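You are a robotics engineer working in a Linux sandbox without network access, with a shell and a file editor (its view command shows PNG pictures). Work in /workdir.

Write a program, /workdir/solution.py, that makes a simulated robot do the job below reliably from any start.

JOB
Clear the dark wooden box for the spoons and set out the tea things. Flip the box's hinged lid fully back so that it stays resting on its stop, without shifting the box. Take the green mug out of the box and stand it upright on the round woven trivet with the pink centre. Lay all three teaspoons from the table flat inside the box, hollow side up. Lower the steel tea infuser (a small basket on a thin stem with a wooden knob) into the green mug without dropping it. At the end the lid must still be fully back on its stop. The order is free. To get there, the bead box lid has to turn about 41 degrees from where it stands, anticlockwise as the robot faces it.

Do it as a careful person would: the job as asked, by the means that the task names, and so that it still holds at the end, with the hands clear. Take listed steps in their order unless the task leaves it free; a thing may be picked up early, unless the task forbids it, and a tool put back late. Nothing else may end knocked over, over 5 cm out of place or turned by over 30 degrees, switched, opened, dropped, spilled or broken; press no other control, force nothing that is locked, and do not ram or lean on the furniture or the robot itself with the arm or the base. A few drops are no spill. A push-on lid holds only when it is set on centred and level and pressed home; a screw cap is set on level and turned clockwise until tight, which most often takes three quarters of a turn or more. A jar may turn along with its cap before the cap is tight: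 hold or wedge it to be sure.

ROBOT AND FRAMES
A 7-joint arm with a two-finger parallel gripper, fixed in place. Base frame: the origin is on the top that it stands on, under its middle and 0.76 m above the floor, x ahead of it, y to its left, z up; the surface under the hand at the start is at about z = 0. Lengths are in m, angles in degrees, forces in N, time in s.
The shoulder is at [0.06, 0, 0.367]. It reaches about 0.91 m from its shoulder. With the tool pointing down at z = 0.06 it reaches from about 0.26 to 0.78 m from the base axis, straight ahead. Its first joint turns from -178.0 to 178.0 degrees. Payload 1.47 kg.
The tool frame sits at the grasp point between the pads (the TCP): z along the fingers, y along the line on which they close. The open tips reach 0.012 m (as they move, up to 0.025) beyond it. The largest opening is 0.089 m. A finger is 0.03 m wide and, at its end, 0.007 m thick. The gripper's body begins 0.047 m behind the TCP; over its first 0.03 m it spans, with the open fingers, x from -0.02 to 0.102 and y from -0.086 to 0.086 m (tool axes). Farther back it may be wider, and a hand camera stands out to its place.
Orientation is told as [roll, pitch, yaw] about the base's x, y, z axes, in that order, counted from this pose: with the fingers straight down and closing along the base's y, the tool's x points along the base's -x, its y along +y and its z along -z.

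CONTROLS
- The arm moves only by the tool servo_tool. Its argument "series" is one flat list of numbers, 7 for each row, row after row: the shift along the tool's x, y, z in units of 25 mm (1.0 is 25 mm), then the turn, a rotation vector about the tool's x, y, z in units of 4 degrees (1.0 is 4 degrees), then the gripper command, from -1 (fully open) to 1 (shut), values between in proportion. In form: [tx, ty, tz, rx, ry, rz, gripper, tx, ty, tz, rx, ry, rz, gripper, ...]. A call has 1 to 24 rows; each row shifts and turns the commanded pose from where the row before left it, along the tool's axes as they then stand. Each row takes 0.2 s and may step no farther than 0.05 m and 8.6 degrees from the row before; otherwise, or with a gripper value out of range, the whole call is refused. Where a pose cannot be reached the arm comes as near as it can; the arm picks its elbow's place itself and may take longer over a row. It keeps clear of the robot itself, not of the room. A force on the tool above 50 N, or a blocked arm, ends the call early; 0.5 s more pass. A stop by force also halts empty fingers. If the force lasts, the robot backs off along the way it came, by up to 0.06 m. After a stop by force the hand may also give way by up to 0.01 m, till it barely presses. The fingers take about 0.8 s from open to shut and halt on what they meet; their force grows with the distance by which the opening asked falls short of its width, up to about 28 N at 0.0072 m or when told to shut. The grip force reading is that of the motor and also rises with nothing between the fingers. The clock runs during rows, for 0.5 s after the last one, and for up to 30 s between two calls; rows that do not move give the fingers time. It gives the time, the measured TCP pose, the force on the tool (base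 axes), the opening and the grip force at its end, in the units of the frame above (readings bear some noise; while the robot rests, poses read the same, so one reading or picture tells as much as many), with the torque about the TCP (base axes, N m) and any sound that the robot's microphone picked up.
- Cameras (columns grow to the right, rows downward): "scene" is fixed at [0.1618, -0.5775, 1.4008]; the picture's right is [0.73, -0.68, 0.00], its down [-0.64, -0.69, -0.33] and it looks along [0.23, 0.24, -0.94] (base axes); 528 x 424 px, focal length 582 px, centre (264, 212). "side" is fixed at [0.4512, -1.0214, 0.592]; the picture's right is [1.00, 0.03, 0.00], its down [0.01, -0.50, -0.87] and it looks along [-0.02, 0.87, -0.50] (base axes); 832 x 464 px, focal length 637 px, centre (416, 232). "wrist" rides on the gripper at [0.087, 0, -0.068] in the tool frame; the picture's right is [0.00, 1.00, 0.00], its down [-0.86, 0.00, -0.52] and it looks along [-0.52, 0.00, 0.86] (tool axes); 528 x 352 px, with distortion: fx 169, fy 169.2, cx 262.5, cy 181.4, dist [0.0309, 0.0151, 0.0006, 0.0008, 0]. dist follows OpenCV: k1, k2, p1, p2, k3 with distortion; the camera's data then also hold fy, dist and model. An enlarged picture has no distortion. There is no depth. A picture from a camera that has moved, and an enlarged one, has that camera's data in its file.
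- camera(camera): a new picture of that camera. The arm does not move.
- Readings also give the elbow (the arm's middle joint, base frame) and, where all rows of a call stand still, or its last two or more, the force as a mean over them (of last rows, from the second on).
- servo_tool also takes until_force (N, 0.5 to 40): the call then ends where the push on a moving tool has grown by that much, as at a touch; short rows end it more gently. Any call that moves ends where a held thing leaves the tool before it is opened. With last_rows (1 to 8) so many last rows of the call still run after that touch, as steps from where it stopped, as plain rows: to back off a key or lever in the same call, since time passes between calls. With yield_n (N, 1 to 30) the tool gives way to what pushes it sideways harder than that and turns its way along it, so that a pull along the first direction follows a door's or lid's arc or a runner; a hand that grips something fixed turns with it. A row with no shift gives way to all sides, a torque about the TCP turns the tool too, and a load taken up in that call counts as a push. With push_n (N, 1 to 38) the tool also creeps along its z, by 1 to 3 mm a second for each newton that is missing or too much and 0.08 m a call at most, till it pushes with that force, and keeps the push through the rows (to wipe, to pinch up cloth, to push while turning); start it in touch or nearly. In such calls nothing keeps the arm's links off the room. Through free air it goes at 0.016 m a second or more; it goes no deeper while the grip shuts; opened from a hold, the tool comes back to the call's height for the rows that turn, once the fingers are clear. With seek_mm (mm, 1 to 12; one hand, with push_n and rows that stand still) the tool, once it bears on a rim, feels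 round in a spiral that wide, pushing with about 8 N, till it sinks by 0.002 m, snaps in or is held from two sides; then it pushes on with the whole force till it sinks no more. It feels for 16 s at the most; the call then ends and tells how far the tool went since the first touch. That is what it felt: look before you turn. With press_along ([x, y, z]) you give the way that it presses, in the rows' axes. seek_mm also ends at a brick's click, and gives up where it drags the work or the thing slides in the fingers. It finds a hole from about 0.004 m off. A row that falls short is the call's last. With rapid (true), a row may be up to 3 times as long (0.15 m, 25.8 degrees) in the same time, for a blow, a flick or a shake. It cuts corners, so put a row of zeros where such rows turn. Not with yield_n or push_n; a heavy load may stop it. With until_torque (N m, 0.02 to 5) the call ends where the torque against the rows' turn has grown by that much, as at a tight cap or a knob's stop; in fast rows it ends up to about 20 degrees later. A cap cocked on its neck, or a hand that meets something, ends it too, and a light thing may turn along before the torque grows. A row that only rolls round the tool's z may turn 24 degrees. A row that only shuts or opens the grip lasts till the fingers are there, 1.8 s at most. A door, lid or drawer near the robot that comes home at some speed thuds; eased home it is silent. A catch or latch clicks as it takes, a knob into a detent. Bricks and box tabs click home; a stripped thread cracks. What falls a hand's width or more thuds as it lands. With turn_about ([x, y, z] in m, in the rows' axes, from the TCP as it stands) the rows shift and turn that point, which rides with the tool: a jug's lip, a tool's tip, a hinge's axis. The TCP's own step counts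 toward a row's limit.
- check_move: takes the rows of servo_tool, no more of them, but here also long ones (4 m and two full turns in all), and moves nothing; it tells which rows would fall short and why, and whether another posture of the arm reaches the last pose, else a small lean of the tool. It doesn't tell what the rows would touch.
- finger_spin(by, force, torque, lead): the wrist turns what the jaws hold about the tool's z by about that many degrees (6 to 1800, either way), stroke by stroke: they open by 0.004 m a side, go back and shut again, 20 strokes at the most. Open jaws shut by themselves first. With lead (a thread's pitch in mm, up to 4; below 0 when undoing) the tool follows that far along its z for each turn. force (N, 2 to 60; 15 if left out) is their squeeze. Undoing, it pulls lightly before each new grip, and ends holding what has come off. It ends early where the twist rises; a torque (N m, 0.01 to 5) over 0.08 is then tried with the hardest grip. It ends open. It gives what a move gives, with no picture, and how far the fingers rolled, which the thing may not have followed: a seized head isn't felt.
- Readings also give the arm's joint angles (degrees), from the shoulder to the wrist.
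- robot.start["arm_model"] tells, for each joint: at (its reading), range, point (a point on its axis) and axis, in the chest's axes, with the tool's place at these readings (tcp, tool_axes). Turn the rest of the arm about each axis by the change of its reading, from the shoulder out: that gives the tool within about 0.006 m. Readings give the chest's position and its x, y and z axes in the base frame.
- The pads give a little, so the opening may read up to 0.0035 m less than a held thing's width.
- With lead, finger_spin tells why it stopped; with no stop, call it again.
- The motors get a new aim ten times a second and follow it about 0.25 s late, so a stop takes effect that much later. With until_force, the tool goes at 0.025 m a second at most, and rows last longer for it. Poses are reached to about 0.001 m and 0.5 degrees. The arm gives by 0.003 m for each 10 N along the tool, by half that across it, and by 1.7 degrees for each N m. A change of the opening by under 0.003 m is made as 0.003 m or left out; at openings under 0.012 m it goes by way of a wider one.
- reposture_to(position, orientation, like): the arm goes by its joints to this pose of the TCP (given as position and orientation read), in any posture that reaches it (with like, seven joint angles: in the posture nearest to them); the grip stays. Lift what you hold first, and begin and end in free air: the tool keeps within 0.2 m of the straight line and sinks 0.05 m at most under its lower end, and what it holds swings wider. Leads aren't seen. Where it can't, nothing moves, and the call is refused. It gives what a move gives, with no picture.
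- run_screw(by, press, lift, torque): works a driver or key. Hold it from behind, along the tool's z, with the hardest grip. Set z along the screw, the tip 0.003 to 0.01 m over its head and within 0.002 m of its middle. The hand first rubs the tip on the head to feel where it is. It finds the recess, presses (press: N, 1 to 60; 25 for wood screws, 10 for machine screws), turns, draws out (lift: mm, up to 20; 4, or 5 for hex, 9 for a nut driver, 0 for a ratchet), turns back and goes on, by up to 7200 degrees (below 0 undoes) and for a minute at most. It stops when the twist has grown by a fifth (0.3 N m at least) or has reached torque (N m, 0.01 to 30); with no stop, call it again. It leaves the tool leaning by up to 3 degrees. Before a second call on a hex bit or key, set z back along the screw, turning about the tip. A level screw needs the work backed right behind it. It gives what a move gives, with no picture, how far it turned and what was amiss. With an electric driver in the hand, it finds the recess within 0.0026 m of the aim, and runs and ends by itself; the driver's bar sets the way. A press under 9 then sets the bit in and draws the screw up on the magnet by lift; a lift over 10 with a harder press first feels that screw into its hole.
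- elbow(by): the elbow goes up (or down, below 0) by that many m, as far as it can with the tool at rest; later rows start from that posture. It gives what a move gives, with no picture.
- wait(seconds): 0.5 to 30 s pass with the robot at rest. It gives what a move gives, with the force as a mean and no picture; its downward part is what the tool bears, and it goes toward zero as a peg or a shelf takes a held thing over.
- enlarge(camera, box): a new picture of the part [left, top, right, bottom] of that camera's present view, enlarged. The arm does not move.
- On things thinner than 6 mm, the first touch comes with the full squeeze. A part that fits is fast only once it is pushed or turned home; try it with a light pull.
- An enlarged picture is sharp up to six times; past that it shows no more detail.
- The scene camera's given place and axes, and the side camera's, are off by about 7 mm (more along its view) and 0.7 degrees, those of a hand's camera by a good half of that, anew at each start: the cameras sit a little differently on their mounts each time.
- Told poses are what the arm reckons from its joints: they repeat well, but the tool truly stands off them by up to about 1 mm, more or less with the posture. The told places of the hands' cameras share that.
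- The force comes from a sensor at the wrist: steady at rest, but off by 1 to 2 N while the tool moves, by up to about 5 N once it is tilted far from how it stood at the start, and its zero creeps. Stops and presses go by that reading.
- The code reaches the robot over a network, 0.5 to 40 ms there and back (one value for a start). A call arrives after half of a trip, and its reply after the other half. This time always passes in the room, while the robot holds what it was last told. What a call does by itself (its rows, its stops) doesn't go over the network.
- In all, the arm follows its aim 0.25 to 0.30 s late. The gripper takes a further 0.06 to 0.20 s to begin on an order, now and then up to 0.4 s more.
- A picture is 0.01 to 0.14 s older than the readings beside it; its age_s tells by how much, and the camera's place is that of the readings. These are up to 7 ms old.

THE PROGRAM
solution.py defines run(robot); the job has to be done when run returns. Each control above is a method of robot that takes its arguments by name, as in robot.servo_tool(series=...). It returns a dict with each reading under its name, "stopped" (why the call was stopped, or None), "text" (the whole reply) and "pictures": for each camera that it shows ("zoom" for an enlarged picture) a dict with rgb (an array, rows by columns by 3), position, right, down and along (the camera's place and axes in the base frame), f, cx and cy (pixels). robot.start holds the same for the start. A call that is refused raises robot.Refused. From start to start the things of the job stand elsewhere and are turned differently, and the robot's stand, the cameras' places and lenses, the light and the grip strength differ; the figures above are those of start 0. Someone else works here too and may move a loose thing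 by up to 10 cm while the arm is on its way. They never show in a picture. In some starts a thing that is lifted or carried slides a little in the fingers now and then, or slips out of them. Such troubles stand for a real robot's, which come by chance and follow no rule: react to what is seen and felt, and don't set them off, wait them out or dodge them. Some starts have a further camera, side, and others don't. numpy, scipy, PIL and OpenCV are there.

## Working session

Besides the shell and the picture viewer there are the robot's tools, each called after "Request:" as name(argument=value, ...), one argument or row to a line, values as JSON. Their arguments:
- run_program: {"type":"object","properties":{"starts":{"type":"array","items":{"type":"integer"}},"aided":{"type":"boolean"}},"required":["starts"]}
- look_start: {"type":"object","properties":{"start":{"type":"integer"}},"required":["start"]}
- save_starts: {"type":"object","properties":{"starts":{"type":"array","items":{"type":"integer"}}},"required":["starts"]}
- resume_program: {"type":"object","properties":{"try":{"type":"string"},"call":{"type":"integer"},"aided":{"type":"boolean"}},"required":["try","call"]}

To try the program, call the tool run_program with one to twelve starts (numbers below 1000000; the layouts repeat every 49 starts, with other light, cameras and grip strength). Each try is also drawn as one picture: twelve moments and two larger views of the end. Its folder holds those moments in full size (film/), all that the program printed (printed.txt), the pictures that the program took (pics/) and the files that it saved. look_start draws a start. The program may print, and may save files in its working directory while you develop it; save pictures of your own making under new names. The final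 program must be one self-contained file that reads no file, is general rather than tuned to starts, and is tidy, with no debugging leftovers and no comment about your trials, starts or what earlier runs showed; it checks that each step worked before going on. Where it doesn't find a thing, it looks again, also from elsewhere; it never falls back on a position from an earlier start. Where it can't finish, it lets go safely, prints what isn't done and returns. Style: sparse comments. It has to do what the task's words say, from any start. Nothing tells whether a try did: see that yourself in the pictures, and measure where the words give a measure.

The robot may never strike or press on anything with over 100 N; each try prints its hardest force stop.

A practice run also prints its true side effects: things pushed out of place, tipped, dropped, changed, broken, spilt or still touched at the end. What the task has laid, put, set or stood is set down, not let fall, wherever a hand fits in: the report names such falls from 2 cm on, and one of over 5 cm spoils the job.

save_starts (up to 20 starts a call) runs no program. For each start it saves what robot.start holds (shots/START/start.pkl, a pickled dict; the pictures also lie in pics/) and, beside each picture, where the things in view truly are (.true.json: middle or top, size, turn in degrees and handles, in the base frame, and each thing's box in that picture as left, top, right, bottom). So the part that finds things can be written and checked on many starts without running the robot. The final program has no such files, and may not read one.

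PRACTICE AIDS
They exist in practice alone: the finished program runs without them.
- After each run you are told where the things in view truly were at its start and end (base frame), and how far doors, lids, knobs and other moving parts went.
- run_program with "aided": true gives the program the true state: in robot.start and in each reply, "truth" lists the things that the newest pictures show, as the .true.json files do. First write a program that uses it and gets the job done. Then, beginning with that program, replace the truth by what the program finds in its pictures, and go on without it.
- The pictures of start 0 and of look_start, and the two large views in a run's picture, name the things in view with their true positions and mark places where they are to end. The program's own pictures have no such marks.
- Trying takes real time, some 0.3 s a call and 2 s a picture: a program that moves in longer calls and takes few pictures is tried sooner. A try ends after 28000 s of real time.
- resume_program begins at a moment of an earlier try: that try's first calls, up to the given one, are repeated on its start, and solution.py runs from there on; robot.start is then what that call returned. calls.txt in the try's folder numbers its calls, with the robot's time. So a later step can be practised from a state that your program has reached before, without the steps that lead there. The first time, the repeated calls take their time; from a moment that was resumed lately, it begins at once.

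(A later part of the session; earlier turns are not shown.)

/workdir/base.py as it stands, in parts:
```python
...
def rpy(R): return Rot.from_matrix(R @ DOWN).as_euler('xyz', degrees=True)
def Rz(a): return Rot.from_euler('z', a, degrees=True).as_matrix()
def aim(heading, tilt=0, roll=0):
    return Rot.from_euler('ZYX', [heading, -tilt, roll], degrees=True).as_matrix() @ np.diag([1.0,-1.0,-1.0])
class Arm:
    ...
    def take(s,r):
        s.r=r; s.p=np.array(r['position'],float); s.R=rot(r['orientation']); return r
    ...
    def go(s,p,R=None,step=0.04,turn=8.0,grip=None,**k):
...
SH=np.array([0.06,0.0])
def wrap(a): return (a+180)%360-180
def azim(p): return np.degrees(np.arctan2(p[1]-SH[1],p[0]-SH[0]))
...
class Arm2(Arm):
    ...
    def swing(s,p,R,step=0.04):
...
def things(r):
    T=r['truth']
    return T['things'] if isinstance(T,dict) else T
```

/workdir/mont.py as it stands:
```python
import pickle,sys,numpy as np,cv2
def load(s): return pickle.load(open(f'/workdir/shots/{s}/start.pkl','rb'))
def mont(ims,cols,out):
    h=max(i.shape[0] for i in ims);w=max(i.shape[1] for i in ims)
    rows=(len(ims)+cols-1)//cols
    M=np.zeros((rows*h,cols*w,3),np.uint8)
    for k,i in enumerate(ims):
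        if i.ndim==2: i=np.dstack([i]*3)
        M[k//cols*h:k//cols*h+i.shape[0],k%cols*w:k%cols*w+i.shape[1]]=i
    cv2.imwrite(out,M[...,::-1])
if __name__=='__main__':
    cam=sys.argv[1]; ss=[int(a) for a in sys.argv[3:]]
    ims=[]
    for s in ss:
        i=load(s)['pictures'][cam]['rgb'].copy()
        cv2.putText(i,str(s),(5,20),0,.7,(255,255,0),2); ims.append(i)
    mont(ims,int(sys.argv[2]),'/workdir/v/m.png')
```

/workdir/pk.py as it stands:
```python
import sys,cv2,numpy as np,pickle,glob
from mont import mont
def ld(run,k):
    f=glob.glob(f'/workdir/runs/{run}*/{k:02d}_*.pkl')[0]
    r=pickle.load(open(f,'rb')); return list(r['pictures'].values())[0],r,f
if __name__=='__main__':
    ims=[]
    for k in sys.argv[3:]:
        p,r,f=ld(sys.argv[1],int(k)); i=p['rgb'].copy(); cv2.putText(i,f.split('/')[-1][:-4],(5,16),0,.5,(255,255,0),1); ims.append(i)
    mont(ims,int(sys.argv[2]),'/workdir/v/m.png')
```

View /workdir/v/m.png

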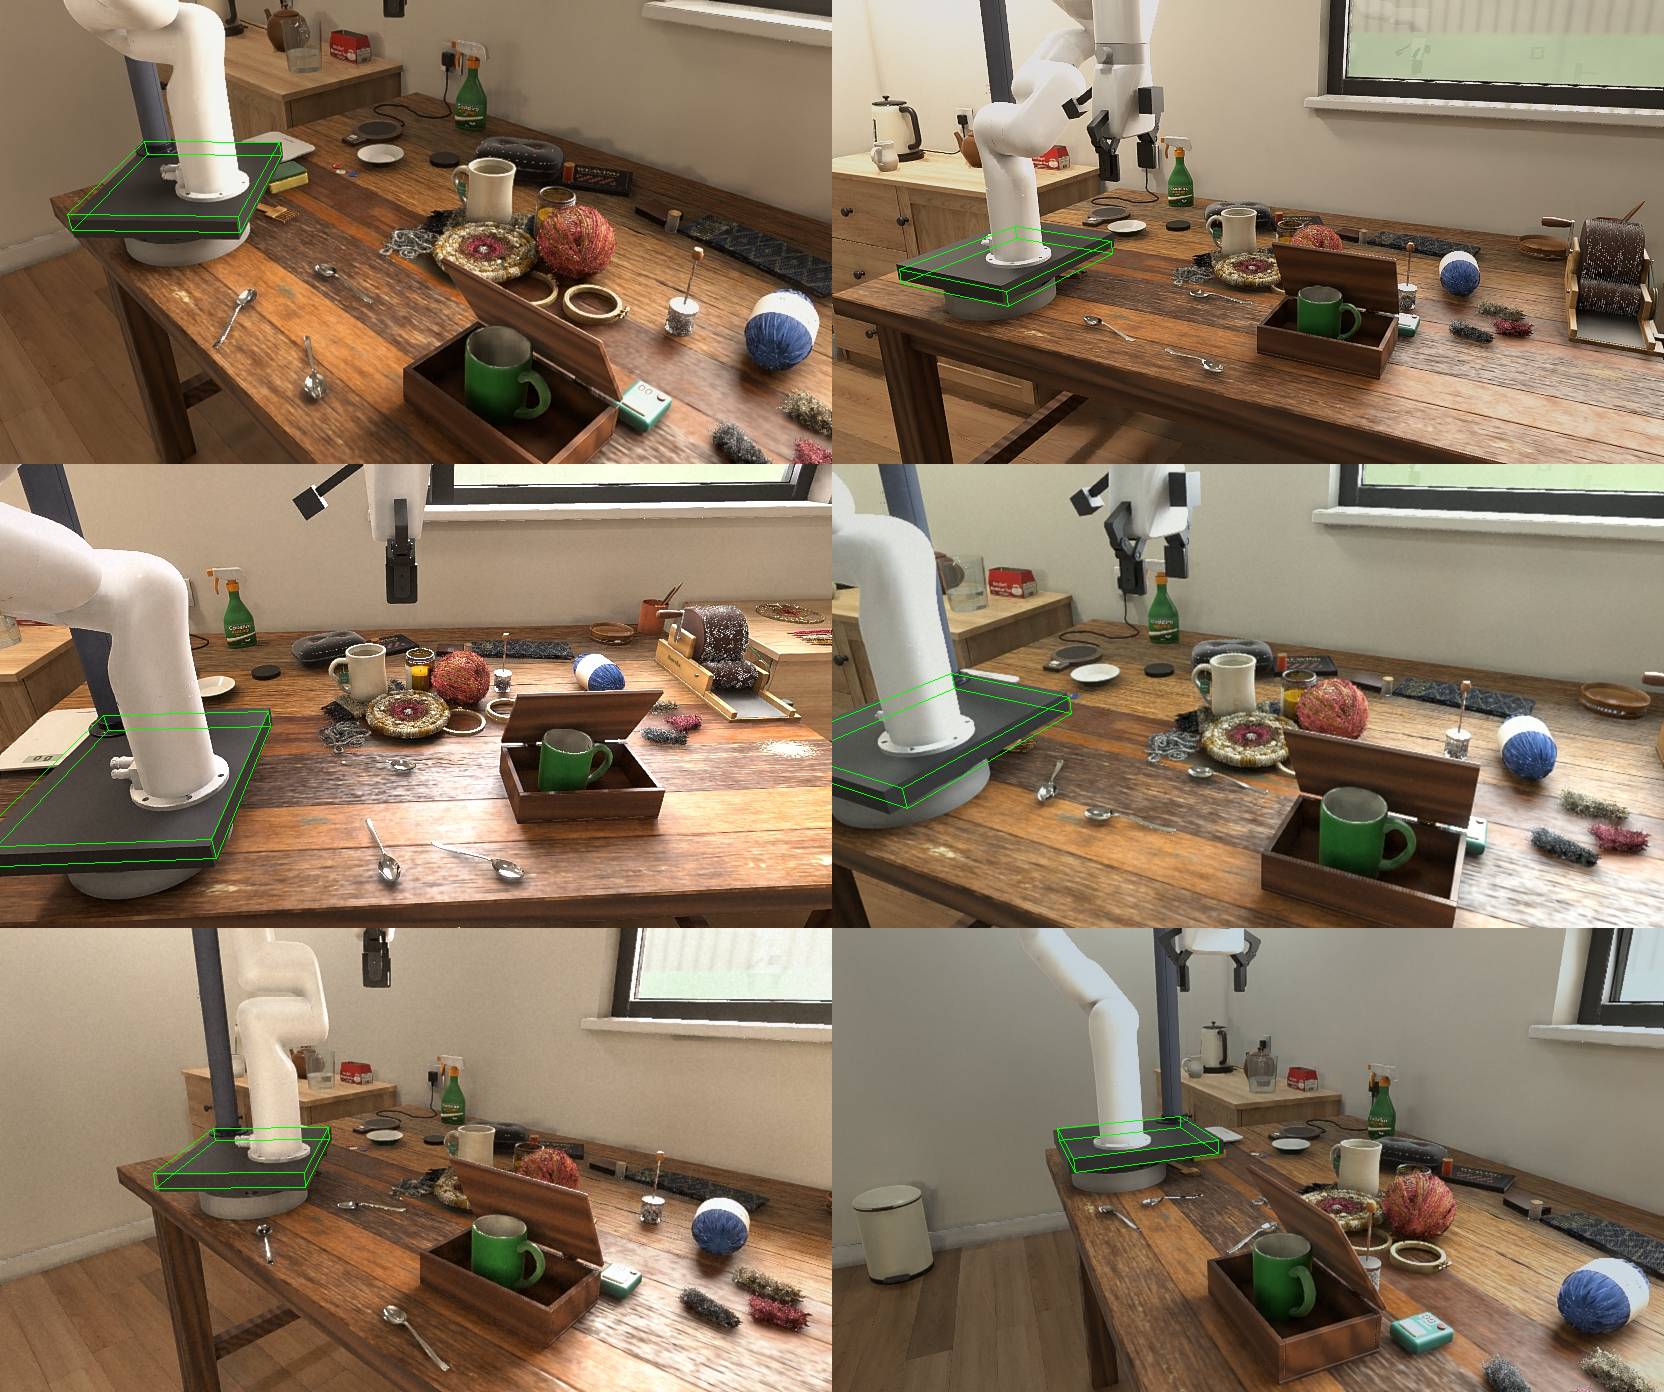

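```bash
cd /workdir; grep -v truth runs/006_start35/printed.txt | cut -c1-400 | head -70; grep truth runs/006_start35/printed.txt | cut -c1-700; python3 pk.py 006 3 0 1 2
```

```text
path [ 0.3 -0.2  0.3] err [-0.1 -0.3 -0.7] 0.32 None F [0.1, 0.2, 0.0] q [-13.7, -32.6, -24.1, 148.9, -14.1, 62.1, 12.3] gap 0.0888 clk 6.1
path [0.25 0.3  0.3 ] err [ 1.1  0.8 -1.4] 0.7 None F [0.0, -0.1, -0.1] q [41.8, -20.3, 14.8, 141.3, 5.9, 59.1, -7.5] gap 0.0888 clk 10.1
path [0.35 0.15 0.2 ] err [ 0.7 -0.6 -1.1] 0.54 None F [0.4, 0.0, 0.0] q [24.1, -15.1, 3.1, 156.2, 1.9, 38.7, 0.9] gap 0.0265 clk 11.8
0 -30 -15 0.85 every row is in reach
0 -30 0 0.09 every row is in reach
0 -15 -15 0.09 every row is in reach
0 -15 0 0.27 every row is in reach
0 0 -15 0.1 every row is in reach
0 0 0 0.29 would fall short: row 1, 2 (row 1: the arm would meet the robot's body; short by 0.021 m and 9.0 degrees; no clear posture reaches the last pose from here; it does with the tool turned by [-8.0, 13.0, 0.0] degrees about the base axes)
0 15 -15 0.09 every row is in reach
0 15 0 0.24 would fall short: row 2 (row 2: the arm would meet the robot's body; short by 0.05 m and 0.0 degrees; no clear posture reaches the last pose from here; it does with the tool turned by [-15.0, 25.0, -8.0] degrees about the base axes)
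0 30 -15 0.31 would fall short: row 2 (row 2: the arm would meet the robot's body; short by 0.049 m and 0.0 degrees; no clear posture reaches the last pose from here; it does with the tool turned by [-7.0, 11.0, -8.0] degrees about the base axes)
0 30 0 0.27 would fall short: row 2 (row 2: the arm would meet the robot's body; short by 0.098 m and 1.0 degrees; no clear posture reaches the last pose from here; it does with the tool turned by [-13.0, 22.0, -15.0] degrees about the base axes)
180 -30 0 0.37 would fall short: row 2 (row 2: the arm would meet the robot's body; short by 0.1 m and 1.0 degrees; no clear posture reaches the last pose from here; it does with the tool turned by [-13.0, 22.0, -15.0] degrees about the base axes)
180 -30 15 0.46 would fall short: row 2 (row 2: the arm would meet the robot's body; short by 0.049 m and 0.0 degrees; no clear posture reaches the last pose from here; it does with the tool turned by [-7.0, 11.0, -8.0] degrees about the base axes)
180 -15 0 0.48 would fall short: row 2 (row 2: the arm would meet the robot's body; short by 0.051 m and 0.0 degrees; no clear posture reaches the last pose from here; it does with the tool turned by [-15.0, 25.0, -8.0] degrees about the base axes)
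180 -15 15 0.1 every row is in reach
180 0 0 0.29 would fall short: row 1, 2 (row 1: joint 4 at its end (1 is at the shoulder); short by 0.011 m and 5.0 degrees; no clear posture reaches the last pose from here; it does with the tool turned by [-8.0, 13.0, 0.0] degrees about the base axes)
180 0 15 0.13 every row is in reach
180 15 0 0.4 every row is in reach
180 15 15 0.09 every row is in reach
180 30 0 0.09 every row is in reach
180 30 15 0.09 every row is in reach
clock: 12.8
position: [0.3503, 0.15, 0.1994]
orientation: [-0.3, 0.3, -155.2]
force: [0.2, -0.1, -0.3]
wrist_torque: [0.01, 0.03, 0.0]
finger_gap: 0.0265
grasp_force: 0.1
joint angles: [24.1, -15.1, 3.3, 156.2, 1.8, 38.6, 1.1]
elbow: [0.035, -0.008, 0.664]
out of reach, approached as far as the arm can: row 1
chest position: [0.0003, -0.0, 0.367]
chest axes: [[1.0, 0.0, 0.0], [0.0, 1.0, 0.0], [0.0, 0.0, 1.0]]
{'stopped': None, 'text': 'every row is in reach', 'every row is in reach': '', 'truth': [{'name': 'bead box lid', 'centre': [0.7, 0.105, 0.124], 'handles': [[0.7, 0.067, 0.185]], 'moves': 'turns', 'axis': [-1.0, 0.0, 0.0], 'pivot': [0.7, 0.142, 0.055], 'now': 58.6, 'shut_open': [0.0, 100.0]}, {'name': 'mug', 'centre': [0.698, 0.075, 0.054], 'size': [0.116, 0.078, 0.095], 'yaw': 0.0, 'tilt': 0, 'foot_top_z': [0.006, 0.101], 'handles': [[0.751, 0.075, 0.061]]}, {'name': 'round weaving', 'centre': [0.437, 0.336, 0.021], 'size': [0.174, 0.188, 0.023], 'yaw': 0.0, 'tilt': 0, 'foot_top_z': [0.009, 0.033]}, {'name': 'teaspoon', 'centre': [0.368, 0.051, 0.007], 'size': [0.14, 0.029, 0.014], 'yaw': 
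```

View /workdir/v/m.png

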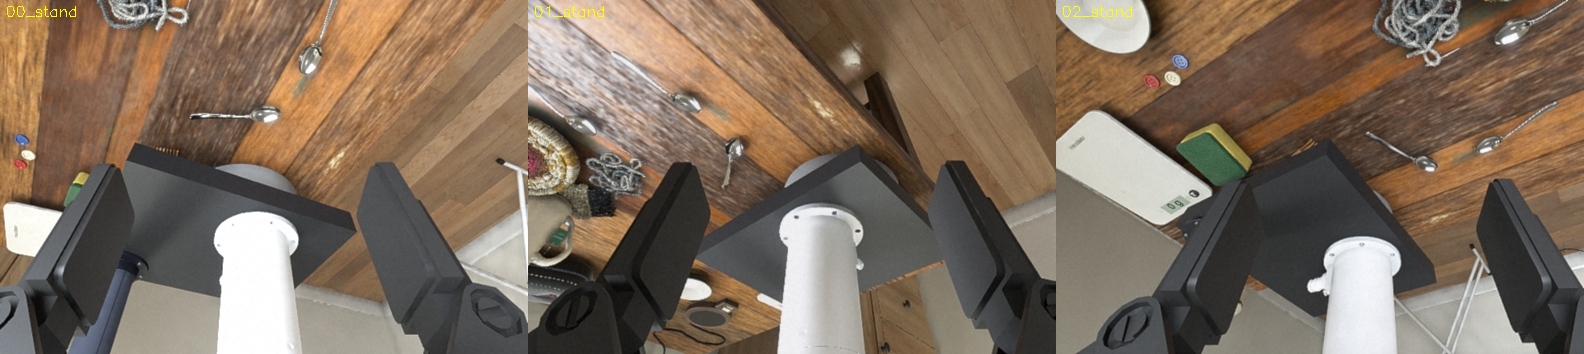

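```bash
cd /workdir; cat base.py > solution.py; cat >> solution.py <<'E'
def run(robot):
    a=Arm2(robot)
    T=things(robot.start)
    for cam in robot.start['pictures']: pass
    D=[]
    def polar(r,az,z): return np.array([SH[0]+r*np.cos(np.radians(az)),r*np.sin(np.radians(az)),z])
    def jump(p,R,h):
        az=azim(p)
        r=a.take(robot.reposture_to(position=[float(x) for x in p],orientation=rpy(R).tolist(),like=[az,15,0,115,0,55,wrap(az-h)]))
        print('jump',np.round(p,3),np.round((a.p-p)*1000,1),r['joint angles'],r['clock'])
    def shot(name,box=[88,0,440,235]):
        r=robot.enlarge(camera='wrist',box=box); D.append(dict(name=name,pic=r['pictures']['zoom'],truth=things(r),p=a.p,R=a.R))
    for az in (45,20,-5,-30,-55):
        if az==45: jump(polar(.36,az,.3),aim(az),az)
        else: a.swing(polar(.36,az,.3),aim(az))
        shot('near')
    for az in (-55,-30,-5,20,45):
        a.swing(polar(.58,az,.36),aim(az,20)); shot('far')
    TT={}
    for d in D:
        for t in d['truth']: TT[(t['name'],tuple(t.get('centre',t.get('top'))))]=t
    g=lambda n:[t for t in TT.values() if t['name']==n]
    lid=g('bead box lid')[0]; yaw=np.degrees(np.arctan2(-lid['axis'][1],-lid['axis'][0])); B=Rz(yaw)
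    O=np.array([*lid['pivot'][:2],0])-B@[0,0.072,0]
    for h in (110,-110):
        p=O+B@[-0.3,0.03,0.24]; a.swing(p,aim(azim(p)+h)); shot('cal')
    a.swing(O+B@[0,-0.04,0.28],aim(yaw-90)); shot('box1')
    a.swing(O+B@[-0.03,-0.06,0.28],aim(yaw,15)); shot('box2')
    c=np.array(g('filled tea infuser')[0]['centre']); c[2]=0.13; az=azim(c); rs=np.hypot(*(c[:2]-SH))
    tilt=float(np.clip((rs-0.66)*260,0,45)); R=aim(az,tilt)
    a.swing(c-R[:,2]*0.1-R[:,0]*0.02+[0,0,.05],R); shot('inf1',[132,60,396,236])
    a.swing(c-R[:,2]*0.06,R); shot('inf2',[132,60,396,236]); a.swing(c-R[:,2]*0.1+[0,0,.08],R)
    tr=np.array([*g('round weaving')[0]['centre'][:2],0.27]); a.swing(tr-Rz(azim(tr))@[.06,0,0],aim(azim(tr))); shot('triv')
    for sp in g('teaspoon'):
        c=np.array(sp['centre']); h=sp['yaw']
        if abs(wrap(h-azim(c)))>90: h+=180
        p=c.copy(); rs=np.hypot(*(c[:2]-SH)); p[:2]=SH+(c[:2]-SH)*max(1,0.27/rs); p[2]=0.25
        a.swing(p,aim(h)); shot('sp1',[132,40,396,216])
        q=B.T@(c-O)
        if abs(q[0])<0.24 and abs(q[1])<0.2: continue
        p[2]=0.11; a.go(p); shot('sp2',[110,30,418,235]); p[2]=0.25; a.go(p)
    pickle.dump(dict(D=D,T=list(TT.values()),O=O,yaw=yaw),open('data.pkl','wb'))
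E
```

```text
(no output)
```

Request:
run_program(
  starts=[0,1,5,8,17,21,24,35,40,43,47,48],
  aided=true,
)

```text
start 0: the program ran to its end; ended at 61 s after 51 calls; force stops 0; side effects: none; picture: runs/007_start0/film.png
truly, at the start (base frame, m): bead box lid middle [0.569, -0.421, 0.124], turned to 58.6 degrees (shut 0.0, open 100.0); mug middle [0.546, -0.44, 0.054], turned -45.0 degrees; round weaving middle [0.547, -0.071, 0.021], turned -45.0 degrees; teaspoon middle [0.291, -0.359, 0.007], turned -74.0 degrees; bead box top [0.545, -0.445, 0.006], turned -45.0 degrees; teaspoon middle [0.156, -0.255, 0.007], turned 80.0 degrees; teaspoon middle [0.31, -0.16, 0.007], turned 137.0 degrees; filled tea infuser middle [0.82, -0.261, 0.07], turned -59.0 degrees; tea bag tag middle [0.509, 0.082, 0.063], turned to 1.2 degrees (shut -35.0, open 35.0); cream mug middle [0.548, 0.079, 0.061], turned -45.0 degrees; blue-grey yarn middle [0.403, 0.001, 0.005]; thick speckled yarn middle [0.399, -0.032, 0.007]; long speckled yarn middle [0.422, -0.018, 0.006]; charcoal yarn middle [0.414, -0.022, 0.004]; short speckled yarn middle [0.429, -0.027, 0.005]; slate yarn middle [0.411, -0.027, 0.003]
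truly, at the end (base frame, m): bead box lid middle [0.569, -0.421, 0.124], turned to 58.6 degrees (shut 0.0, open 100.0); mug middle [0.546, -0.44, 0.054], turned -45.0 degrees; round weaving middle [0.547, -0.071, 0.021], turned -45.0 degrees; teaspoon middle [0.291, -0.359, 0.007], turned -74.0 degrees; bead box top [0.545, -0.445, 0.006], turned -45.0 degrees; teaspoon middle [0.156, -0.255, 0.007], turned 80.0 degrees; teaspoon middle [0.31, -0.16, 0.007], turned 137.0 degrees; filled tea infuser middle [0.82, -0.261, 0.07], turned -59.0 degrees; tapestry needle middle [0.373, -0.069, 0.001], turned -135.0 degrees; thick speckled yarn middle [0.399, -0.032, 0.007]; slate yarn middle [0.411, -0.027, 0.003]; charcoal yarn middle [0.414, -0.022, 0.004]; short speckled yarn middle [0.429, -0.027, 0.005]; long speckled yarn middle [0.422, -0.018, 0.006]; blue-grey yarn middle [0.403, 0.001, 0.005]; tea bag tag middle [0.509, 0.082, 0.063], turned to 1.2 degrees (shut -35.0, open 35.0)
truly, parts that move: bead box lid turns from 0 (shut) to 100 (open) degrees: 58.6 at the start, 58.6 to 58.6 on the way, 58.6 at the end; tea bag tag turns from -35 (shut) to 35 (open) degrees: 1.2 at the start, 1.2 to 1.2 on the way, 1.2 at the end; warmer power key slides from 0 (shut) to 2 (open) mm: -0 at the start, -0 to -0 on the way, -0 at the end; smallest embroidery hoop screw turns from 0 (shut) to 360 (open) degrees: 0 at the start, 0 to 0 on the way, 0 at the end; ten-centimetre embroidery hoop screw turns from 0 (shut) to 360 (open) degrees: 0 at the start, 0 to 0 on the way, 0 at the end; pattern book cover turns from 0 (shut) to 175 (open) degrees: -0 at the start, -0 to -0 on the way, -0 at the end; small spray bottle trigger turns from 0 (shut) to 20 (open) degrees: -0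 at the start, -0 to -0 on the way, -0 at the end; count key slides from 0 (shut) to 3 (open) mm: -0 at the start, -0 to -0 on the way, -0 at the end
2 -0.2116  0.24  ] err [ 2.4  0.5 -2.7] 0.37 None F [-0.1, 0.0, -0.2] q [3.8, -16.3, -39.2, 146.0, -13.5, 47.6, -99.5] gap 0.0888 clk 24.2
path [ 0.3542 -0.2116  0.24  ] err [-0.3 -0.6  0. ] 0.28 None F [0.2, 0.1, 0.0] q [-26.6, -13.6, -9.1, 146.6, -3.3, 46.8, 112.5] gap 0.0888 clk 31.0
path [ 0.5168 -0.4732  0.28  ] err [-2.  -0.7 -1.3] 0.45 None F [-0.1, 0.1, -0.1] q [-38.5, 41.7, -12.5, 65.9, 8.6, 73.6, 84.8] gap 0.0888 clk 33.2
path [ 0.4814 -0.4661  0.28  ] err [0.6 0.2 0. ] 0.36 None F [0.1, -0.2, -0.3] q [-49.1, 22.4, 1.1, 100.2, 0.9, 42.1, -3.7] gap 0.0888 clk 36.2
path [ 0.7476 -0.2361  0.2474] err [ 0.3 -0.9  0.4] 0.18 None F [-0.2, -1.1, -0.1] q [-23.0, 35.8, 4.0, 96.9, -8.2, 10.2, 5.9] gap 0.0888 clk 38.8
path [ 0.7856 -0.2492  0.1777] err [-0.2  1.3 -0.4] 0.27 None F [0.0, -0.6, -0.5] q [-21.8, 50.4, 3.0, 84.3, -8.1, 8.3, 5.7] gap 0.0888 clk 40.1
path [ 0.7627 -0.2413  0.2895] err [-0.1 -0.3 -0.9] 0.47 None F [-0.1, -0.7, -0.4] q [-24.5, 35.0, 6.3, 91.2, -9.0, 16.5, 6.5] gap 0.0888 clk 42.0
path [ 0.4876 -0.0623  0.27  ] err [ 0.4 -0.4  0.2] 0.3 None F [-0.3, -0.1, -0.2] q [-22.0, -3.2, 13.6, 130.3, 0.7, 52.7, -0.7] gap 0.0888 clk 45.2
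path [ 0.291 -0.359  0.25 ] err [-1.8  0.6  0.2] 0.24 None F [0.0, 0.5, -0.1] q [-45.3, -2.4, -12.0, 133.1, -0.8, 49.5, 17.3] gap 0.0888 clk 47.8
go [ 0.291 -0.359  0.11 ] err [ 1.1 -0.5 -0.2] 0.33 None F [-0.3, 0.0, 0.2] q [-49.1, 16.9, -7.5, 137.8, 4.7, 25.5, 13.5] gap 0.0888 clk 49.3 [] 1.1
go [ 0.291 -0.359  0.25 ] err [-0.9 -0.3 -0.2] 0.14 None F [-0.1, 0.2, -0.3] q [-47.1, -2.4, -10.1, 133.3, -0.8, 49.0, 17.3] gap 0.0888 clk 50.7 [] 1.0
path [ 0.156 -0.255  0.25 ] err [1.3 0.2 0.3] 0.17 None F [0.0, -0.1, -0.2] q [-59.3, -35.5, -10.2, 161.2, -7.1, 54.1, 36.5] gap 0.0888 clk 52.2
go [ 0.156 -0.255  0.11 ] err [-0.2 -0.5  1. ] 0.44 None F [-0.3, -0.1, 0.1] q [-56.4, -5.4, -14.4, 168.4, -4.5, 17.4, 33.6] gap 0.0888 clk 53.6 [] 0.7
go [ 0.156 -0.255  0.25 ] err [-0.8  1.2 -0.8] 0.45 None F [0.3, -0.1, 0.1] q [-58.6, -35.9, -11.1, 161.5, -8.0, 54.2, 37.1] gap 0.0888 clk 55.0 [] 0.9
path [ 0.31 -0.16  0.25] err [-0.2 -0.9  0.3] 0.24 None F [0.3, 0.0, -0.1] q [-30.1, -28.7, -2.6, 157.1, -1.6, 51.8, 11.7] gap 0.0888 clk 57.9
go [ 0.31 -0.16  0.11] err [ 0.2  0.  -0.1] 0.1 None F [0.1, 0.0, 0.0] q [-29.0, -1.2, -3.7, 163.9, -0.3, 17.6, 10.7] gap 0.0888 clk 59.3 [] 0.7
go [ 0.31 -0.16  0.25] err [-0.9  0.3 -0.7] 0.32 None F [0.1, -0.3, -0.3] q [-30.6, -29.1, -2.0, 157.6, -1.3, 51.5, 11.5] gap 0.0888 clk 60.7 [] 0.8

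start 1: the program ran to its end; ended at 56 s after 45 calls; force stops 0; side effects: none; picture: runs/007_start1/film.png
truly, at the start (base frame, m): bead box lid middle [0.65, 0.105, 0.124], turned to 58.6 degrees (shut 0.0, open 100.0); mug middle [0.648, 0.075, 0.054], turned 0.0 degrees; round weaving middle [0.387, 0.336, 0.021], turned 0.0 degrees; teaspoon middle [0.428, -0.055, 0.007], turned 12.0 degrees; teaspoon middle [0.301, 0.025, 0.007], turned 83.0 degrees; teaspoon middle [0.421, 0.165, 0.007], turned 177.0 degrees; filled tea infuser middle [0.611, 0.472, 0.07], turned 112.0 degrees
truly, at the end (base frame, m): bead box lid middle [0.65, 0.105, 0.124], turned to 58.6 degrees (shut 0.0, open 100.0); mug middle [0.648, 0.075, 0.054], turned 0.0 degrees; round weaving middle [0.387, 0.336, 0.021], turned 0.0 degrees; teaspoon middle [0.428, -0.055, 0.007], turned 12.0 degrees; teaspoon middle [0.301, 0.025, 0.007], turned 83.0 degrees; teaspoon middle [0.421, 0.165, 0.007], turned 177.0 degrees; filled tea infuser middle [0.611, 0.472, 0.07], turned 112.0 degrees; ten-centimetre embroidery hoop middle [0.495, 0.312, 0.005], turned 159.0 degrees; ten-centimetre embroidery hoop outer ring middle [0.496, 0.316, 0.005], turned 159.0 degrees; tapestry needle middle [0.263, 0.215, 0.001], turned -90.0 degrees; thick speckled yarn middle [0.254, 0.26, 0.007]; short speckled yarn middle [0.273, 0.284, 0.005]; slate yarn middle [0.259, 0.271, 0.003]; charcoal yarn middle [0.259, 0.277, 0.004]; long speckled yarn middle [0.261, 0.286, 0.006]; ten-centimetre embroidery hoop screw middle [0.509, 0.367, 0.005], turned to 0.0 degrees (shut 0.0, open 360.0)
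truly, parts that move: bead box lid turns from 0 (shut) to 100 (open) degrees: 58.6 at the start, 58.6 to 58.6 on the way, 58.6 at the end; tea bag tag turns from -35 (shut) to 35 (open) degrees: 1.2 at the start, 1.2 to 1.2 on the way, 1.2 at the end; count key slides from 0 (shut) to 3 (open) mm: -0 at the start, -0 to -0 on the way, -0 at the end; red clear key slides from 0 (shut) to 3 (open) mm: -0 at the start, -0 to -0 on the way, -0 at the end; smallest embroidery hoop screw turns from 0 (shut) to 360 (open) degrees: 0 at the start, 0 to 0 on the way, 0 at the end; ten-centimetre embroidery hoop screw turns from 0 (shut) to 360 (open) degrees: 0 at the start, 0 to 0 on the way, 0 at the end
9.6, -49.3, 110.3, 10.1, 43.9, -6.7] gap 0.0888 clk 11.1
path [ 0.5623 -0.29    0.36  ] err [0.5 0.9 0.2] 0.36 None F [0.5, 0.5, -1.0] q [5.1, 7.5, -36.5, 111.0, 6.3, 42.9, -4.3] gap 0.0888 clk 13.1
path [ 0.6378 -0.0506  0.36  ] err [-0.7  0.3  1.3] 0.32 None F [0.4, 1.0, -1.1] q [17.1, 6.4, -22.9, 111.1, 3.8, 42.8, -2.6] gap 0.0888 clk 15.2
path [0.605  0.1984 0.36  ] err [ 0.4 -0.5  1.1] 0.27 None F [0.5, 0.8, -1.4] q [29.0, 6.2, -9.3, 110.7, 1.2, 43.1, -0.7] gap 0.0888 clk 17.2
path [0.4701 0.4101 0.36  ] err [-1.1 -0.1  1.6] 0.22 None F [0.2, 1.1, -1.3] q [41.0, 6.1, 4.2, 110.7, -0.6, 43.4, 0.6] gap 0.0888 clk 19.2
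path [0.35 0.1  0.24] err [ 2.  -0.6 -1.4] 0.82 None F [-0.6, 0.4, 0.1] q [27.6, -25.1, -9.3, 156.4, -4.5, 48.4, -107.4] gap 0.0888 clk 22.0
path [0.35 0.1  0.24] err [-0.1  0.5  0.4] 0.64 None F [0.1, 0.0, -0.1] q [-11.6, -29.0, 31.3, 155.7, 18.5, 51.4, 96.0] gap 0.0888 clk 28.7
path [0.65 0.03 0.28] err [-0.   1.2  1.5] 0.44 None F [-0.1, 0.2, 0.3] q [-18.4, 27.6, 26.8, 90.6, -13.7, 64.9, 101.4] gap 0.0888 clk 31.1
path [0.62 0.01 0.28] err [-0.2 -0.6 -0.8] 0.28 None F [0.3, 0.7, -0.9] q [-39.5, 13.7, 42.4, 117.2, -15.1, 38.2, 11.7] gap 0.0888 clk 34.2
path [0.5742 0.4405 0.2698] err [-0.2 -0.3  1.6] 0.38 None F [0.4, 0.8, -1.3] q [5.9, 40.7, 46.4, 86.8, -37.4, 50.0, 21.1] gap 0.0888 clk 38.0
path [0.5976 0.4606 0.1874] err [0.4 1.1 0.8] 0.46 None F [0.3, 0.9, -1.1] q [12.8, 52.0, 39.5, 79.8, -42.3, 44.5, 22.1] gap 0.0888 clk 40.0
path [0.5887 0.4529 0.3056] err [-1.2  0.3 -1. ] 0.19 None F [0.1, 0.9, -1.0] q [9.4, 42.1, 45.9, 78.2, -36.2, 56.0, 19.1] gap 0.0888 clk 41.9
path [0.3452 0.293  0.27  ] err [-0.2  0.2 -1.2] 0.45 None F [0.3, 0.4, 0.0] q [-19.2, -16.5, 62.7, 134.7, 17.6, 54.2, -13.6] gap 0.0888 clk 44.2
path [ 0.428 -0.055  0.25 ] err [1.4 0.7 0.2] 0.51 None F [-0.1, 0.1, -0.2] q [-44.0, -14.8, 34.9, 143.1, 11.4, 49.9, -29.7] gap 0.0888 clk 47.6
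path [0.3286 0.0279 0.25  ] err [-0.1  0.2 -0.5] 0.41 None F [-0.2, 0.4, 0.2] q [-16.5, -38.6, 23.2, 161.4, 16.9, 55.8, -90.8] gap 0.0888 clk 50.0
go [0.3286 0.0279 0.11  ] err [-0.5 -0.4  0.1] 0.37 None F [-0.2, 0.3, -0.1] q [-23.6, -6.5, 33.0, 169.1, 11.6, 16.8, -84.9] gap 0.0888 clk 51.4 [] 1.1
go [0.3286 0.0279 0.25  ] err [-0.6  0.4  0.1] 0.2 None F [-0.1, 0.1, 0.2] q [-17.5, -38.9, 24.2, 161.4, 17.7, 56.2, -91.4] gap 0.0888 clk 53.5 [] 1.6
path [0.421 0.165 0.25 ] err [ 0.6 -0.5 -0.5] 0.14 None F [0.3, 0.3, -0.2] q [-43.3, -18.7, 65.9, 138.1, 21.8, 51.9, 10.6] gap 0.0888 clk 56.3

start 5: the program ran to its end; ended at 54 s after 48 calls; force stops 0; side effects: none; picture: runs/007_start5/film.png
truly, at the start (base frame, m): bead box lid middle [0.7, 0.105, 0.124], turned to 58.6 degrees (shut 0.0, open 100.0); mug middle [0.698, 0.075, 0.054], turned 0.0 degrees; round weaving middle [0.437, 0.336, 0.021], turned 0.0 degrees; teaspoon middle [0.374, 0.06, 0.007], turned -143.0 degrees; bead box top [0.7, 0.07, 0.006], turned 0.0 degrees; teaspoon middle [0.423, -0.089, 0.007], turned 21.0 degrees; teaspoon middle [0.572, 0.186, 0.007], turned 5.0 degrees; filled tea infuser middle [0.758, 0.295, 0.07], turned -101.0 degrees
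truly, at the end (base frame, m): bead box lid middle [0.7, 0.105, 0.124], turned to 58.6 degrees (shut 0.0, open 100.0); mug middle [0.698, 0.075, 0.054], turned 0.0 degrees; round weaving middle [0.437, 0.336, 0.021], turned 0.0 degrees; teaspoon middle [0.374, 0.06, 0.007], turned -143.0 degrees; bead box top [0.7, 0.07, 0.006], turned 0.0 degrees; teaspoon middle [0.423, -0.089, 0.007], turned 21.0 degrees; teaspoon middle [0.572, 0.186, 0.007], turned 5.0 degrees; filled tea infuser middle [0.758, 0.295, 0.07], turned -101.0 degrees; ten-centimetre embroidery hoop middle [0.545, 0.312, 0.005], turned 159.0 degrees; ten-centimetre embroidery hoop outer ring middle [0.546, 0.316, 0.005], turned 159.0 degrees; bead box middle [0.7, 0.07, 0.028], turned 0.0 degrees; smallest embroidery hoop middle [0.648, 0.344, 0.014], turned 100.0 degrees; smallest embroidery hoop outer ring middle [0.652, 0.345, 0.014], turned 100.0 degrees; plain bamboo ring middle [0.646, 0.346, 0.005], turned 0.0 degrees; ten-centimetre embroidery hoop screw middle [0.559, 0.367, 0.005], turned to 0.0 degrees (shut 0.0, open 360.0); coral yarn ball middle [0.558, 0.422, 0.056], turned 0.0 degrees
truly, parts that move: bead box lid turns from 0 (shut) to 100 (open) degrees: 58.6 at the start, 58.6 to 58.6 on the way, 58.6 at the end; tea bag tag turns from -35 (shut) to 35 (open) degrees: 1.2 at the start, 1.2 to 1.2 on the way, 1.2 at the end; smallest embroidery hoop screw turns from 0 (shut) to 360 (open) degrees: 0 at the start, 0 to 0 on the way, 0 at the end; ten-centimetre embroidery hoop screw turns from 0 (shut) to 360 (open) degrees: 0 at the start, 0 to 0 on the way, 0 at the end; count key slides from 0 (shut) to 3 (open) mm: -0 at the start, -0 to -0 on the way, -0 at the end; red clear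 key slides from 0 (shut) to 3 (open) mm: -0 at the start, -0 to -0 on the way, -0 at the end
8, 6.6, -22.6, 110.9, 4.1, 42.9, -2.6] gap 0.0888 clk 15.4
path [0.605  0.1984 0.36  ] err [-0.8  0.  -0.4] 0.28 None F [-0.5, -0.5, -0.2] q [28.7, 6.1, -9.0, 111.2, 1.3, 42.6, -1.0] gap 0.0888 clk 17.4
path [0.4701 0.4101 0.36  ] err [-0.2 -0.   0.1] 0.14 None F [0.1, -0.2, 0.2] q [40.8, 6.3, 4.4, 110.7, -0.8, 43.2, 0.7] gap 0.0888 clk 19.4
path [0.4  0.1  0.24] err [1.2 0.2 0.1] 0.3 None F [-0.3, -0.3, -0.3] q [24.2, -14.9, -8.0, 147.7, -2.4, 47.2, -108.2] gap 0.0888 clk 22.2
path [0.4  0.1  0.24] err [ 1.2 -0.3  0. ] 0.31 None F [0.1, -0.3, 0.1] q [-4.2, -15.9, 20.5, 147.8, 7.4, 47.2, 104.5] gap 0.0888 clk 29.0
path [0.7  0.03 0.28] err [0.6 1.9 0.9] 0.28 None F [0.0, -0.4, -0.1] q [-6.3, 37.6, 13.6, 72.6, -8.7, 71.0, 97.3] gap 0.0888 clk 31.4
path [0.67 0.01 0.28] err [-0.8 -0.2  0.4] 0.32 None F [-0.1, 0.4, 0.4] q [-23.8, 21.0, 27.5, 105.1, -15.0, 41.6, 10.7] gap 0.0888 clk 34.3
path [0.7018 0.2713 0.2617] err [ 0.7 -0.7 -0.5] 0.24 None F [-0.2, -0.4, 0.2] q [-1.6, 35.8, 29.6, 92.5, -29.4, 32.6, 18.2] gap 0.0888 clk 37.1
path [0.7343 0.285  0.1842] err [-0.1  0.8 -0.7] 0.24 None F [-0.2, -0.7, -0.1] q [3.0, 49.3, 25.9, 82.6, -35.5, 29.4, 21.2] gap 0.0888 clk 39.1
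path [0.7185 0.2783 0.3003] err [-0.7 -1.1 -0.5] 0.29 None F [-0.3, -0.8, -0.6] q [-1.7, 36.7, 32.1, 85.1, -28.0, 39.3, 16.1] gap 0.0888 clk 40.3
path [0.3922 0.2961 0.27  ] err [-0.5 -1.7  0.5] 0.41 None F [0.1, -0.5, 0.0] q [-7.2, -1.9, 48.6, 128.2, 1.6, 52.7, -1.5] gap 0.0888 clk 42.6
path [0.374 0.06  0.25 ] err [0.4 0.2 0.2] 0.37 None F [-0.3, -0.1, 0.1] q [-15.9, -26.0, 26.4, 152.9, 14.8, 51.7, -38.0] gap 0.0888 clk 44.6
go [0.374 0.06  0.11 ] err [-0.4 -0.7  0.5] 0.3 None F [-0.9, -0.5, 0.4] q [-21.4, 2.3, 31.2, 159.5, -3.2, 18.9, -24.0] gap 0.0888 clk 46.0 [] 0.9
go [0.374 0.06  0.25 ] err [-0.6  0.4 -0.4] 0.37 None F [-0.4, -0.5, 0.6] q [-18.3, -26.8, 29.0, 153.0, 16.3, 51.9, -39.1] gap 0.0888 clk 47.4 [] 0.7
path [ 0.423 -0.089  0.25 ] err [ 0.8 -0.4 -0.4] 0.46 None F [0.0, 0.5, 0.4] q [-32.8, -12.5, 18.8, 143.0, 5.0, 49.3, -38.9] gap 0.0888 clk 49.0
go [ 0.423 -0.089  0.11 ] err [0.8 1.2 0.5] 0.1 None F [-0.1, -0.2, 0.4] q [-32.0, 10.2, 17.2, 148.4, -8.3, 22.6, -28.6] gap 0.0888 clk 50.4 [] 0.8
go [ 0.423 -0.089  0.25 ] err [-0.8 -0.5  0.3] 0.25 None F [0.0, 0.0, 0.4] q [-35.7, -13.2, 21.6, 143.4, 6.1, 49.3, -39.9] gap 0.0888 clk 51.8 [] 0.8
path [0.572 0.186 0.25 ] err [ 1.3 -0.3  0.5] 0.41 None F [0.0, 0.0, 0.6] q [-11.1, 22.6, 35.1, 105.1, -15.4, 57.3, 25.7] gap 0.0888 clk 54.2

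start 8: the program ran to its end; ended at 56 s after 45 calls; force stops 0; side effects: none; picture: runs/007_start8/film.png
truly, at the start (base frame, m): bead box lid middle [0.569, -0.421, 0.124], turned to 58.6 degrees (shut 0.0, open 100.0); mug middle [0.547, -0.44, 0.054], turned -45.0 degrees; round weaving middle [0.547, -0.071, 0.021], turned -45.0 degrees; teaspoon middle [0.278, -0.163, 0.007], turned -88.0 degrees; bead box top [0.545, -0.445, 0.006], turned -45.0 degrees; teaspoon middle [0.319, -0.44, 0.007], turned 160.0 degrees; teaspoon middle [0.33, -0.34, 0.007], turned -48.0 degrees; filled tea infuser middle [0.814, -0.15, 0.07], turned -145.0 degrees; thick speckled yarn middle [0.399, -0.031, 0.007]; short speckled yarn middle [0.429, -0.027, 0.005]; slate yarn middle [0.411, -0.027, 0.003]; charcoal yarn middle [0.414, -0.022, 0.004]; long speckled yarn middle [0.422, -0.018, 0.006]; blue-grey yarn middle [0.403, 0.001, 0.005]; ten-centimetre embroidery hoop middle [0.606, -0.165, 0.005], turned 114.0 degrees; ten-centimetre embroidery hoop outer ring middle [0.61, -0.163, 0.005], turned 114.0 degrees
truly, at the end (base frame, m): bead box lid middle [0.569, -0.421, 0.124], turned to 58.6 degrees (shut 0.0, open 100.0); mug middle [0.547, -0.44, 0.054], turned -45.0 degrees; round weaving middle [0.547, -0.071, 0.021], turned -45.0 degrees; teaspoon middle [0.278, -0.163, 0.007], turned -88.0 degrees; bead box top [0.545, -0.445, 0.006], turned -45.0 degrees; teaspoon middle [0.319, -0.44, 0.007], turned 160.0 degrees; teaspoon middle [0.33, -0.34, 0.007], turned -48.0 degrees; filled tea infuser middle [0.814, -0.15, 0.07], turned -145.0 degrees; bead box middle [0.545, -0.445, 0.028], turned -45.0 degrees; tapestry needle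 middle [0.373, -0.069, 0.001], turned -135.0 degrees; thick speckled yarn middle [0.399, -0.031, 0.007]; slate yarn middle [0.411, -0.027, 0.003]; ten-centimetre embroidery hoop middle [0.606, -0.165, 0.005], turned 114.0 degrees; ten-centimetre embroidery hoop outer ring middle [0.61, -0.163, 0.005], turned 114.0 degrees; short speckled yarn middle [0.429, -0.027, 0.005]; charcoal yarn middle [0.414, -0.022, 0.004]
truly, parts that move: bead box lid turns from 0 (shut) to 100 (open) degrees: 58.6 at the start, 58.6 to 58.6 on the way, 58.6 at the end; tea bag tag turns from -35 (shut) to 35 (open) degrees: 1.2 at the start, 1.2 to 1.2 on the way, 1.2 at the end; warmer power key slides from 0 (shut) to 2 (open) mm: -0 at the start, -0 to -0 on the way, -0 at the end; ten-centimetre embroidery hoop screw turns from 0 (shut) to 360 (open) degrees: 0 at the start, 0 to 0 on the way, 0 at the end; smallest embroidery hoop screw turns from 0 (shut) to 360 (open) degrees: 0 at the start, 0 to 0 on the way, 0 at the end; pattern book cover turns from 0 (shut) to 175 (open) degrees: -0 at the start, -0 to -0 on the way, -0 at the end; small spray bottle trigger turns from 0 (shut) to 20 (open) degrees: -0 at the start, -0 to -0 on the way, -0 at the end; count key slides from 0 (shut) to 3 (open) mm: -0 at the start, -0 to -0 on the way, -0 at the end
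, 43.7, -6.9] gap 0.0888 clk 12.3
path [ 0.5623 -0.29    0.36  ] err [-0.5  0.5 -0.5] 0.1 None F [0.1, -0.1, -0.1] q [5.2, 7.6, -36.7, 111.0, 7.0, 43.1, -4.9] gap 0.0888 clk 15.1
path [ 0.6378 -0.0506  0.36  ] err [-0.4 -0.1  0.4] 0.28 None F [0.0, 0.4, 0.1] q [17.4, 6.6, -23.2, 110.9, 3.9, 43.1, -2.9] gap 0.0888 clk 17.1
path [0.605  0.1984 0.36  ] err [ 0.4 -0.4  0.2] 0.5 None F [0.1, 0.1, 0.0] q [29.4, 6.4, -9.6, 110.6, 1.0, 43.1, -0.2] gap 0.0888 clk 19.0
path [0.4701 0.4101 0.36  ] err [-0.9 -0.1  1.6] 0.45 None F [-0.2, 0.0, 0.1] q [41.2, 5.8, 3.9, 111.3, -0.4, 42.6, 0.1] gap 0.0888 clk 21.1
path [ 0.3542 -0.2116  0.24  ] err [ 0.9  0.5 -0.5] 0.39 None F [-0.1, 0.1, 0.2] q [3.7, -16.6, -38.9, 145.9, -14.2, 48.3, -98.9] gap 0.0888 clk 26.9
path [ 0.3542 -0.2116  0.24  ] err [ 0.6  0.7 -0.6] 0.36 None F [0.0, 0.4, -0.1] q [-26.3, -13.5, -9.4, 146.6, -2.8, 46.7, 112.6] gap 0.0888 clk 33.6
path [ 0.5168 -0.4732  0.28  ] err [ 0.8  0.1 -0.8] 0.28 None F [0.1, 0.1, 0.1] q [-38.2, 42.0, -12.7, 65.5, 8.8, 73.6, 84.6] gap 0.0888 clk 35.7
path [ 0.4814 -0.4661  0.28  ] err [ 0.9  0.8 -0.1] 0.36 None F [0.4, 0.0, -0.1] q [-48.5, 22.4, 0.6, 100.3, 0.5, 42.0, -3.3] gap 0.0888 clk 38.7
path [ 0.7503 -0.1373  0.2586] err [-0.7 -1.3  1.1] 0.31 None F [0.0, -0.1, 0.3] q [-20.3, 32.6, 10.3, 94.9, -11.4, 25.1, 7.6] gap 0.0888 clk 41.6
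path [ 0.7861 -0.1445  0.1828] err [-0.3  1.  -0.3] 0.56 None F [0.1, 0.4, 0.1] q [-18.3, 46.6, 8.5, 85.0, -12.5, 20.8, 7.5] gap 0.0888 clk 43.0
path [ 0.7675 -0.1408  0.2981] err [-0.   0.5  0.9] 0.25 None F [-0.1, 0.1, 0.2] q [-19.7, 33.1, 10.5, 87.2, -9.8, 32.1, 6.2] gap 0.0888 clk 44.2
path [ 0.4876 -0.0623  0.27  ] err [-0.4 -0.5 -1.6] 0.22 None F [0.0, -0.1, 0.3] q [-21.5, -3.2, 13.2, 130.6, 0.6, 52.4, -0.5] gap 0.0888 clk 46.4
path [ 0.278 -0.163  0.25 ] err [0.3 1.  1. ] 0.28 None F [-0.2, 0.1, 0.3] q [-43.8, -35.4, 7.5, 161.1, 5.1, 54.4, 47.5] gap 0.0888 clk 49.1
go [ 0.278 -0.163  0.11 ] err [0.8 0.1 0.2] 0.3 None F [0.0, -0.2, 0.4] q [-45.7, -5.2, 9.9, 168.5, 2.1, 17.1, 50.3] gap 0.0888 clk 50.5 [] 0.9
go [ 0.278 -0.163  0.25 ] err [-1.6 -0.3 -0.1] 0.45 None F [0.3, -0.1, 0.3] q [-43.4, -35.7, 6.8, 161.6, 4.6, 54.0, 47.6] gap 0.0888 clk 51.9 [] 1.0
path [ 0.319 -0.44   0.25 ] err [ 0.5 -0.3 -1.5] 0.44 None F [0.0, 0.2, 0.3] q [-48.7, 13.1, -11.5, 114.4, 3.6, 53.0, -42.5] gap 0.0888 clk 54.2
path [ 0.33 -0.34  0.25] err [0.2 0.7 0.3] 0.44 None F [0.0, 0.2, 0.2] q [-40.9, -1.2, -10.4, 131.9, -0.7, 49.1, -2.7] gap 0.0888 clk 55.6

start 17: the program ran to its end; ended at 56 s after 48 calls; force stops 0; side effects: none; picture: runs/007_start17/film.png
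truly, at the start (base frame, m): bead box lid middle [0.569, -0.421, 0.124], turned to 58.6 degrees (shut 0.0, open 100.0); mug middle [0.546, -0.44, 0.054], turned -45.0 degrees; round weaving middle [0.547, -0.071, 0.021], turned -45.0 degrees; teaspoon middle [0.231, -0.187, 0.007], turned 116.0 degrees; bead box top [0.545, -0.445, 0.006], turned -45.0 degrees; teaspoon middle [0.292, -0.422, 0.007], turned -47.0 degrees; teaspoon middle [0.392, -0.209, 0.007], turned 142.0 degrees; filled tea infuser middle [0.555, -0.264, 0.07], turned -75.0 degrees
truly, at the end (base frame, m): bead box lid middle [0.569, -0.421, 0.124], turned to 58.6 degrees (shut 0.0, open 100.0); mug middle [0.546, -0.44, 0.054], turned -45.0 degrees; round weaving middle [0.547, -0.071, 0.021], turned -45.0 degrees; teaspoon middle [0.231, -0.187, 0.007], turned 116.0 degrees; bead box top [0.545, -0.445, 0.006], turned -45.0 degrees; teaspoon middle [0.292, -0.422, 0.007], turned -47.0 degrees; teaspoon middle [0.392, -0.209, 0.007], turned 142.0 degrees; filled tea infuser middle [0.555, -0.264, 0.07], turned -75.0 degrees; tapestry needle middle [0.373, -0.069, 0.001], turned -135.0 degrees; thick speckled yarn middle [0.399, -0.032, 0.007]; slate yarn middle [0.411, -0.027, 0.003]; short speckled yarn middle [0.429, -0.027, 0.005]; charcoal yarn middle [0.414, -0.022, 0.004]; long speckled yarn middle [0.422, -0.018, 0.006]; blue-grey yarn middle [0.403, 0.001, 0.005]; ten-centimetre embroidery hoop middle [0.605, -0.165, 0.005], turned 114.0 degrees
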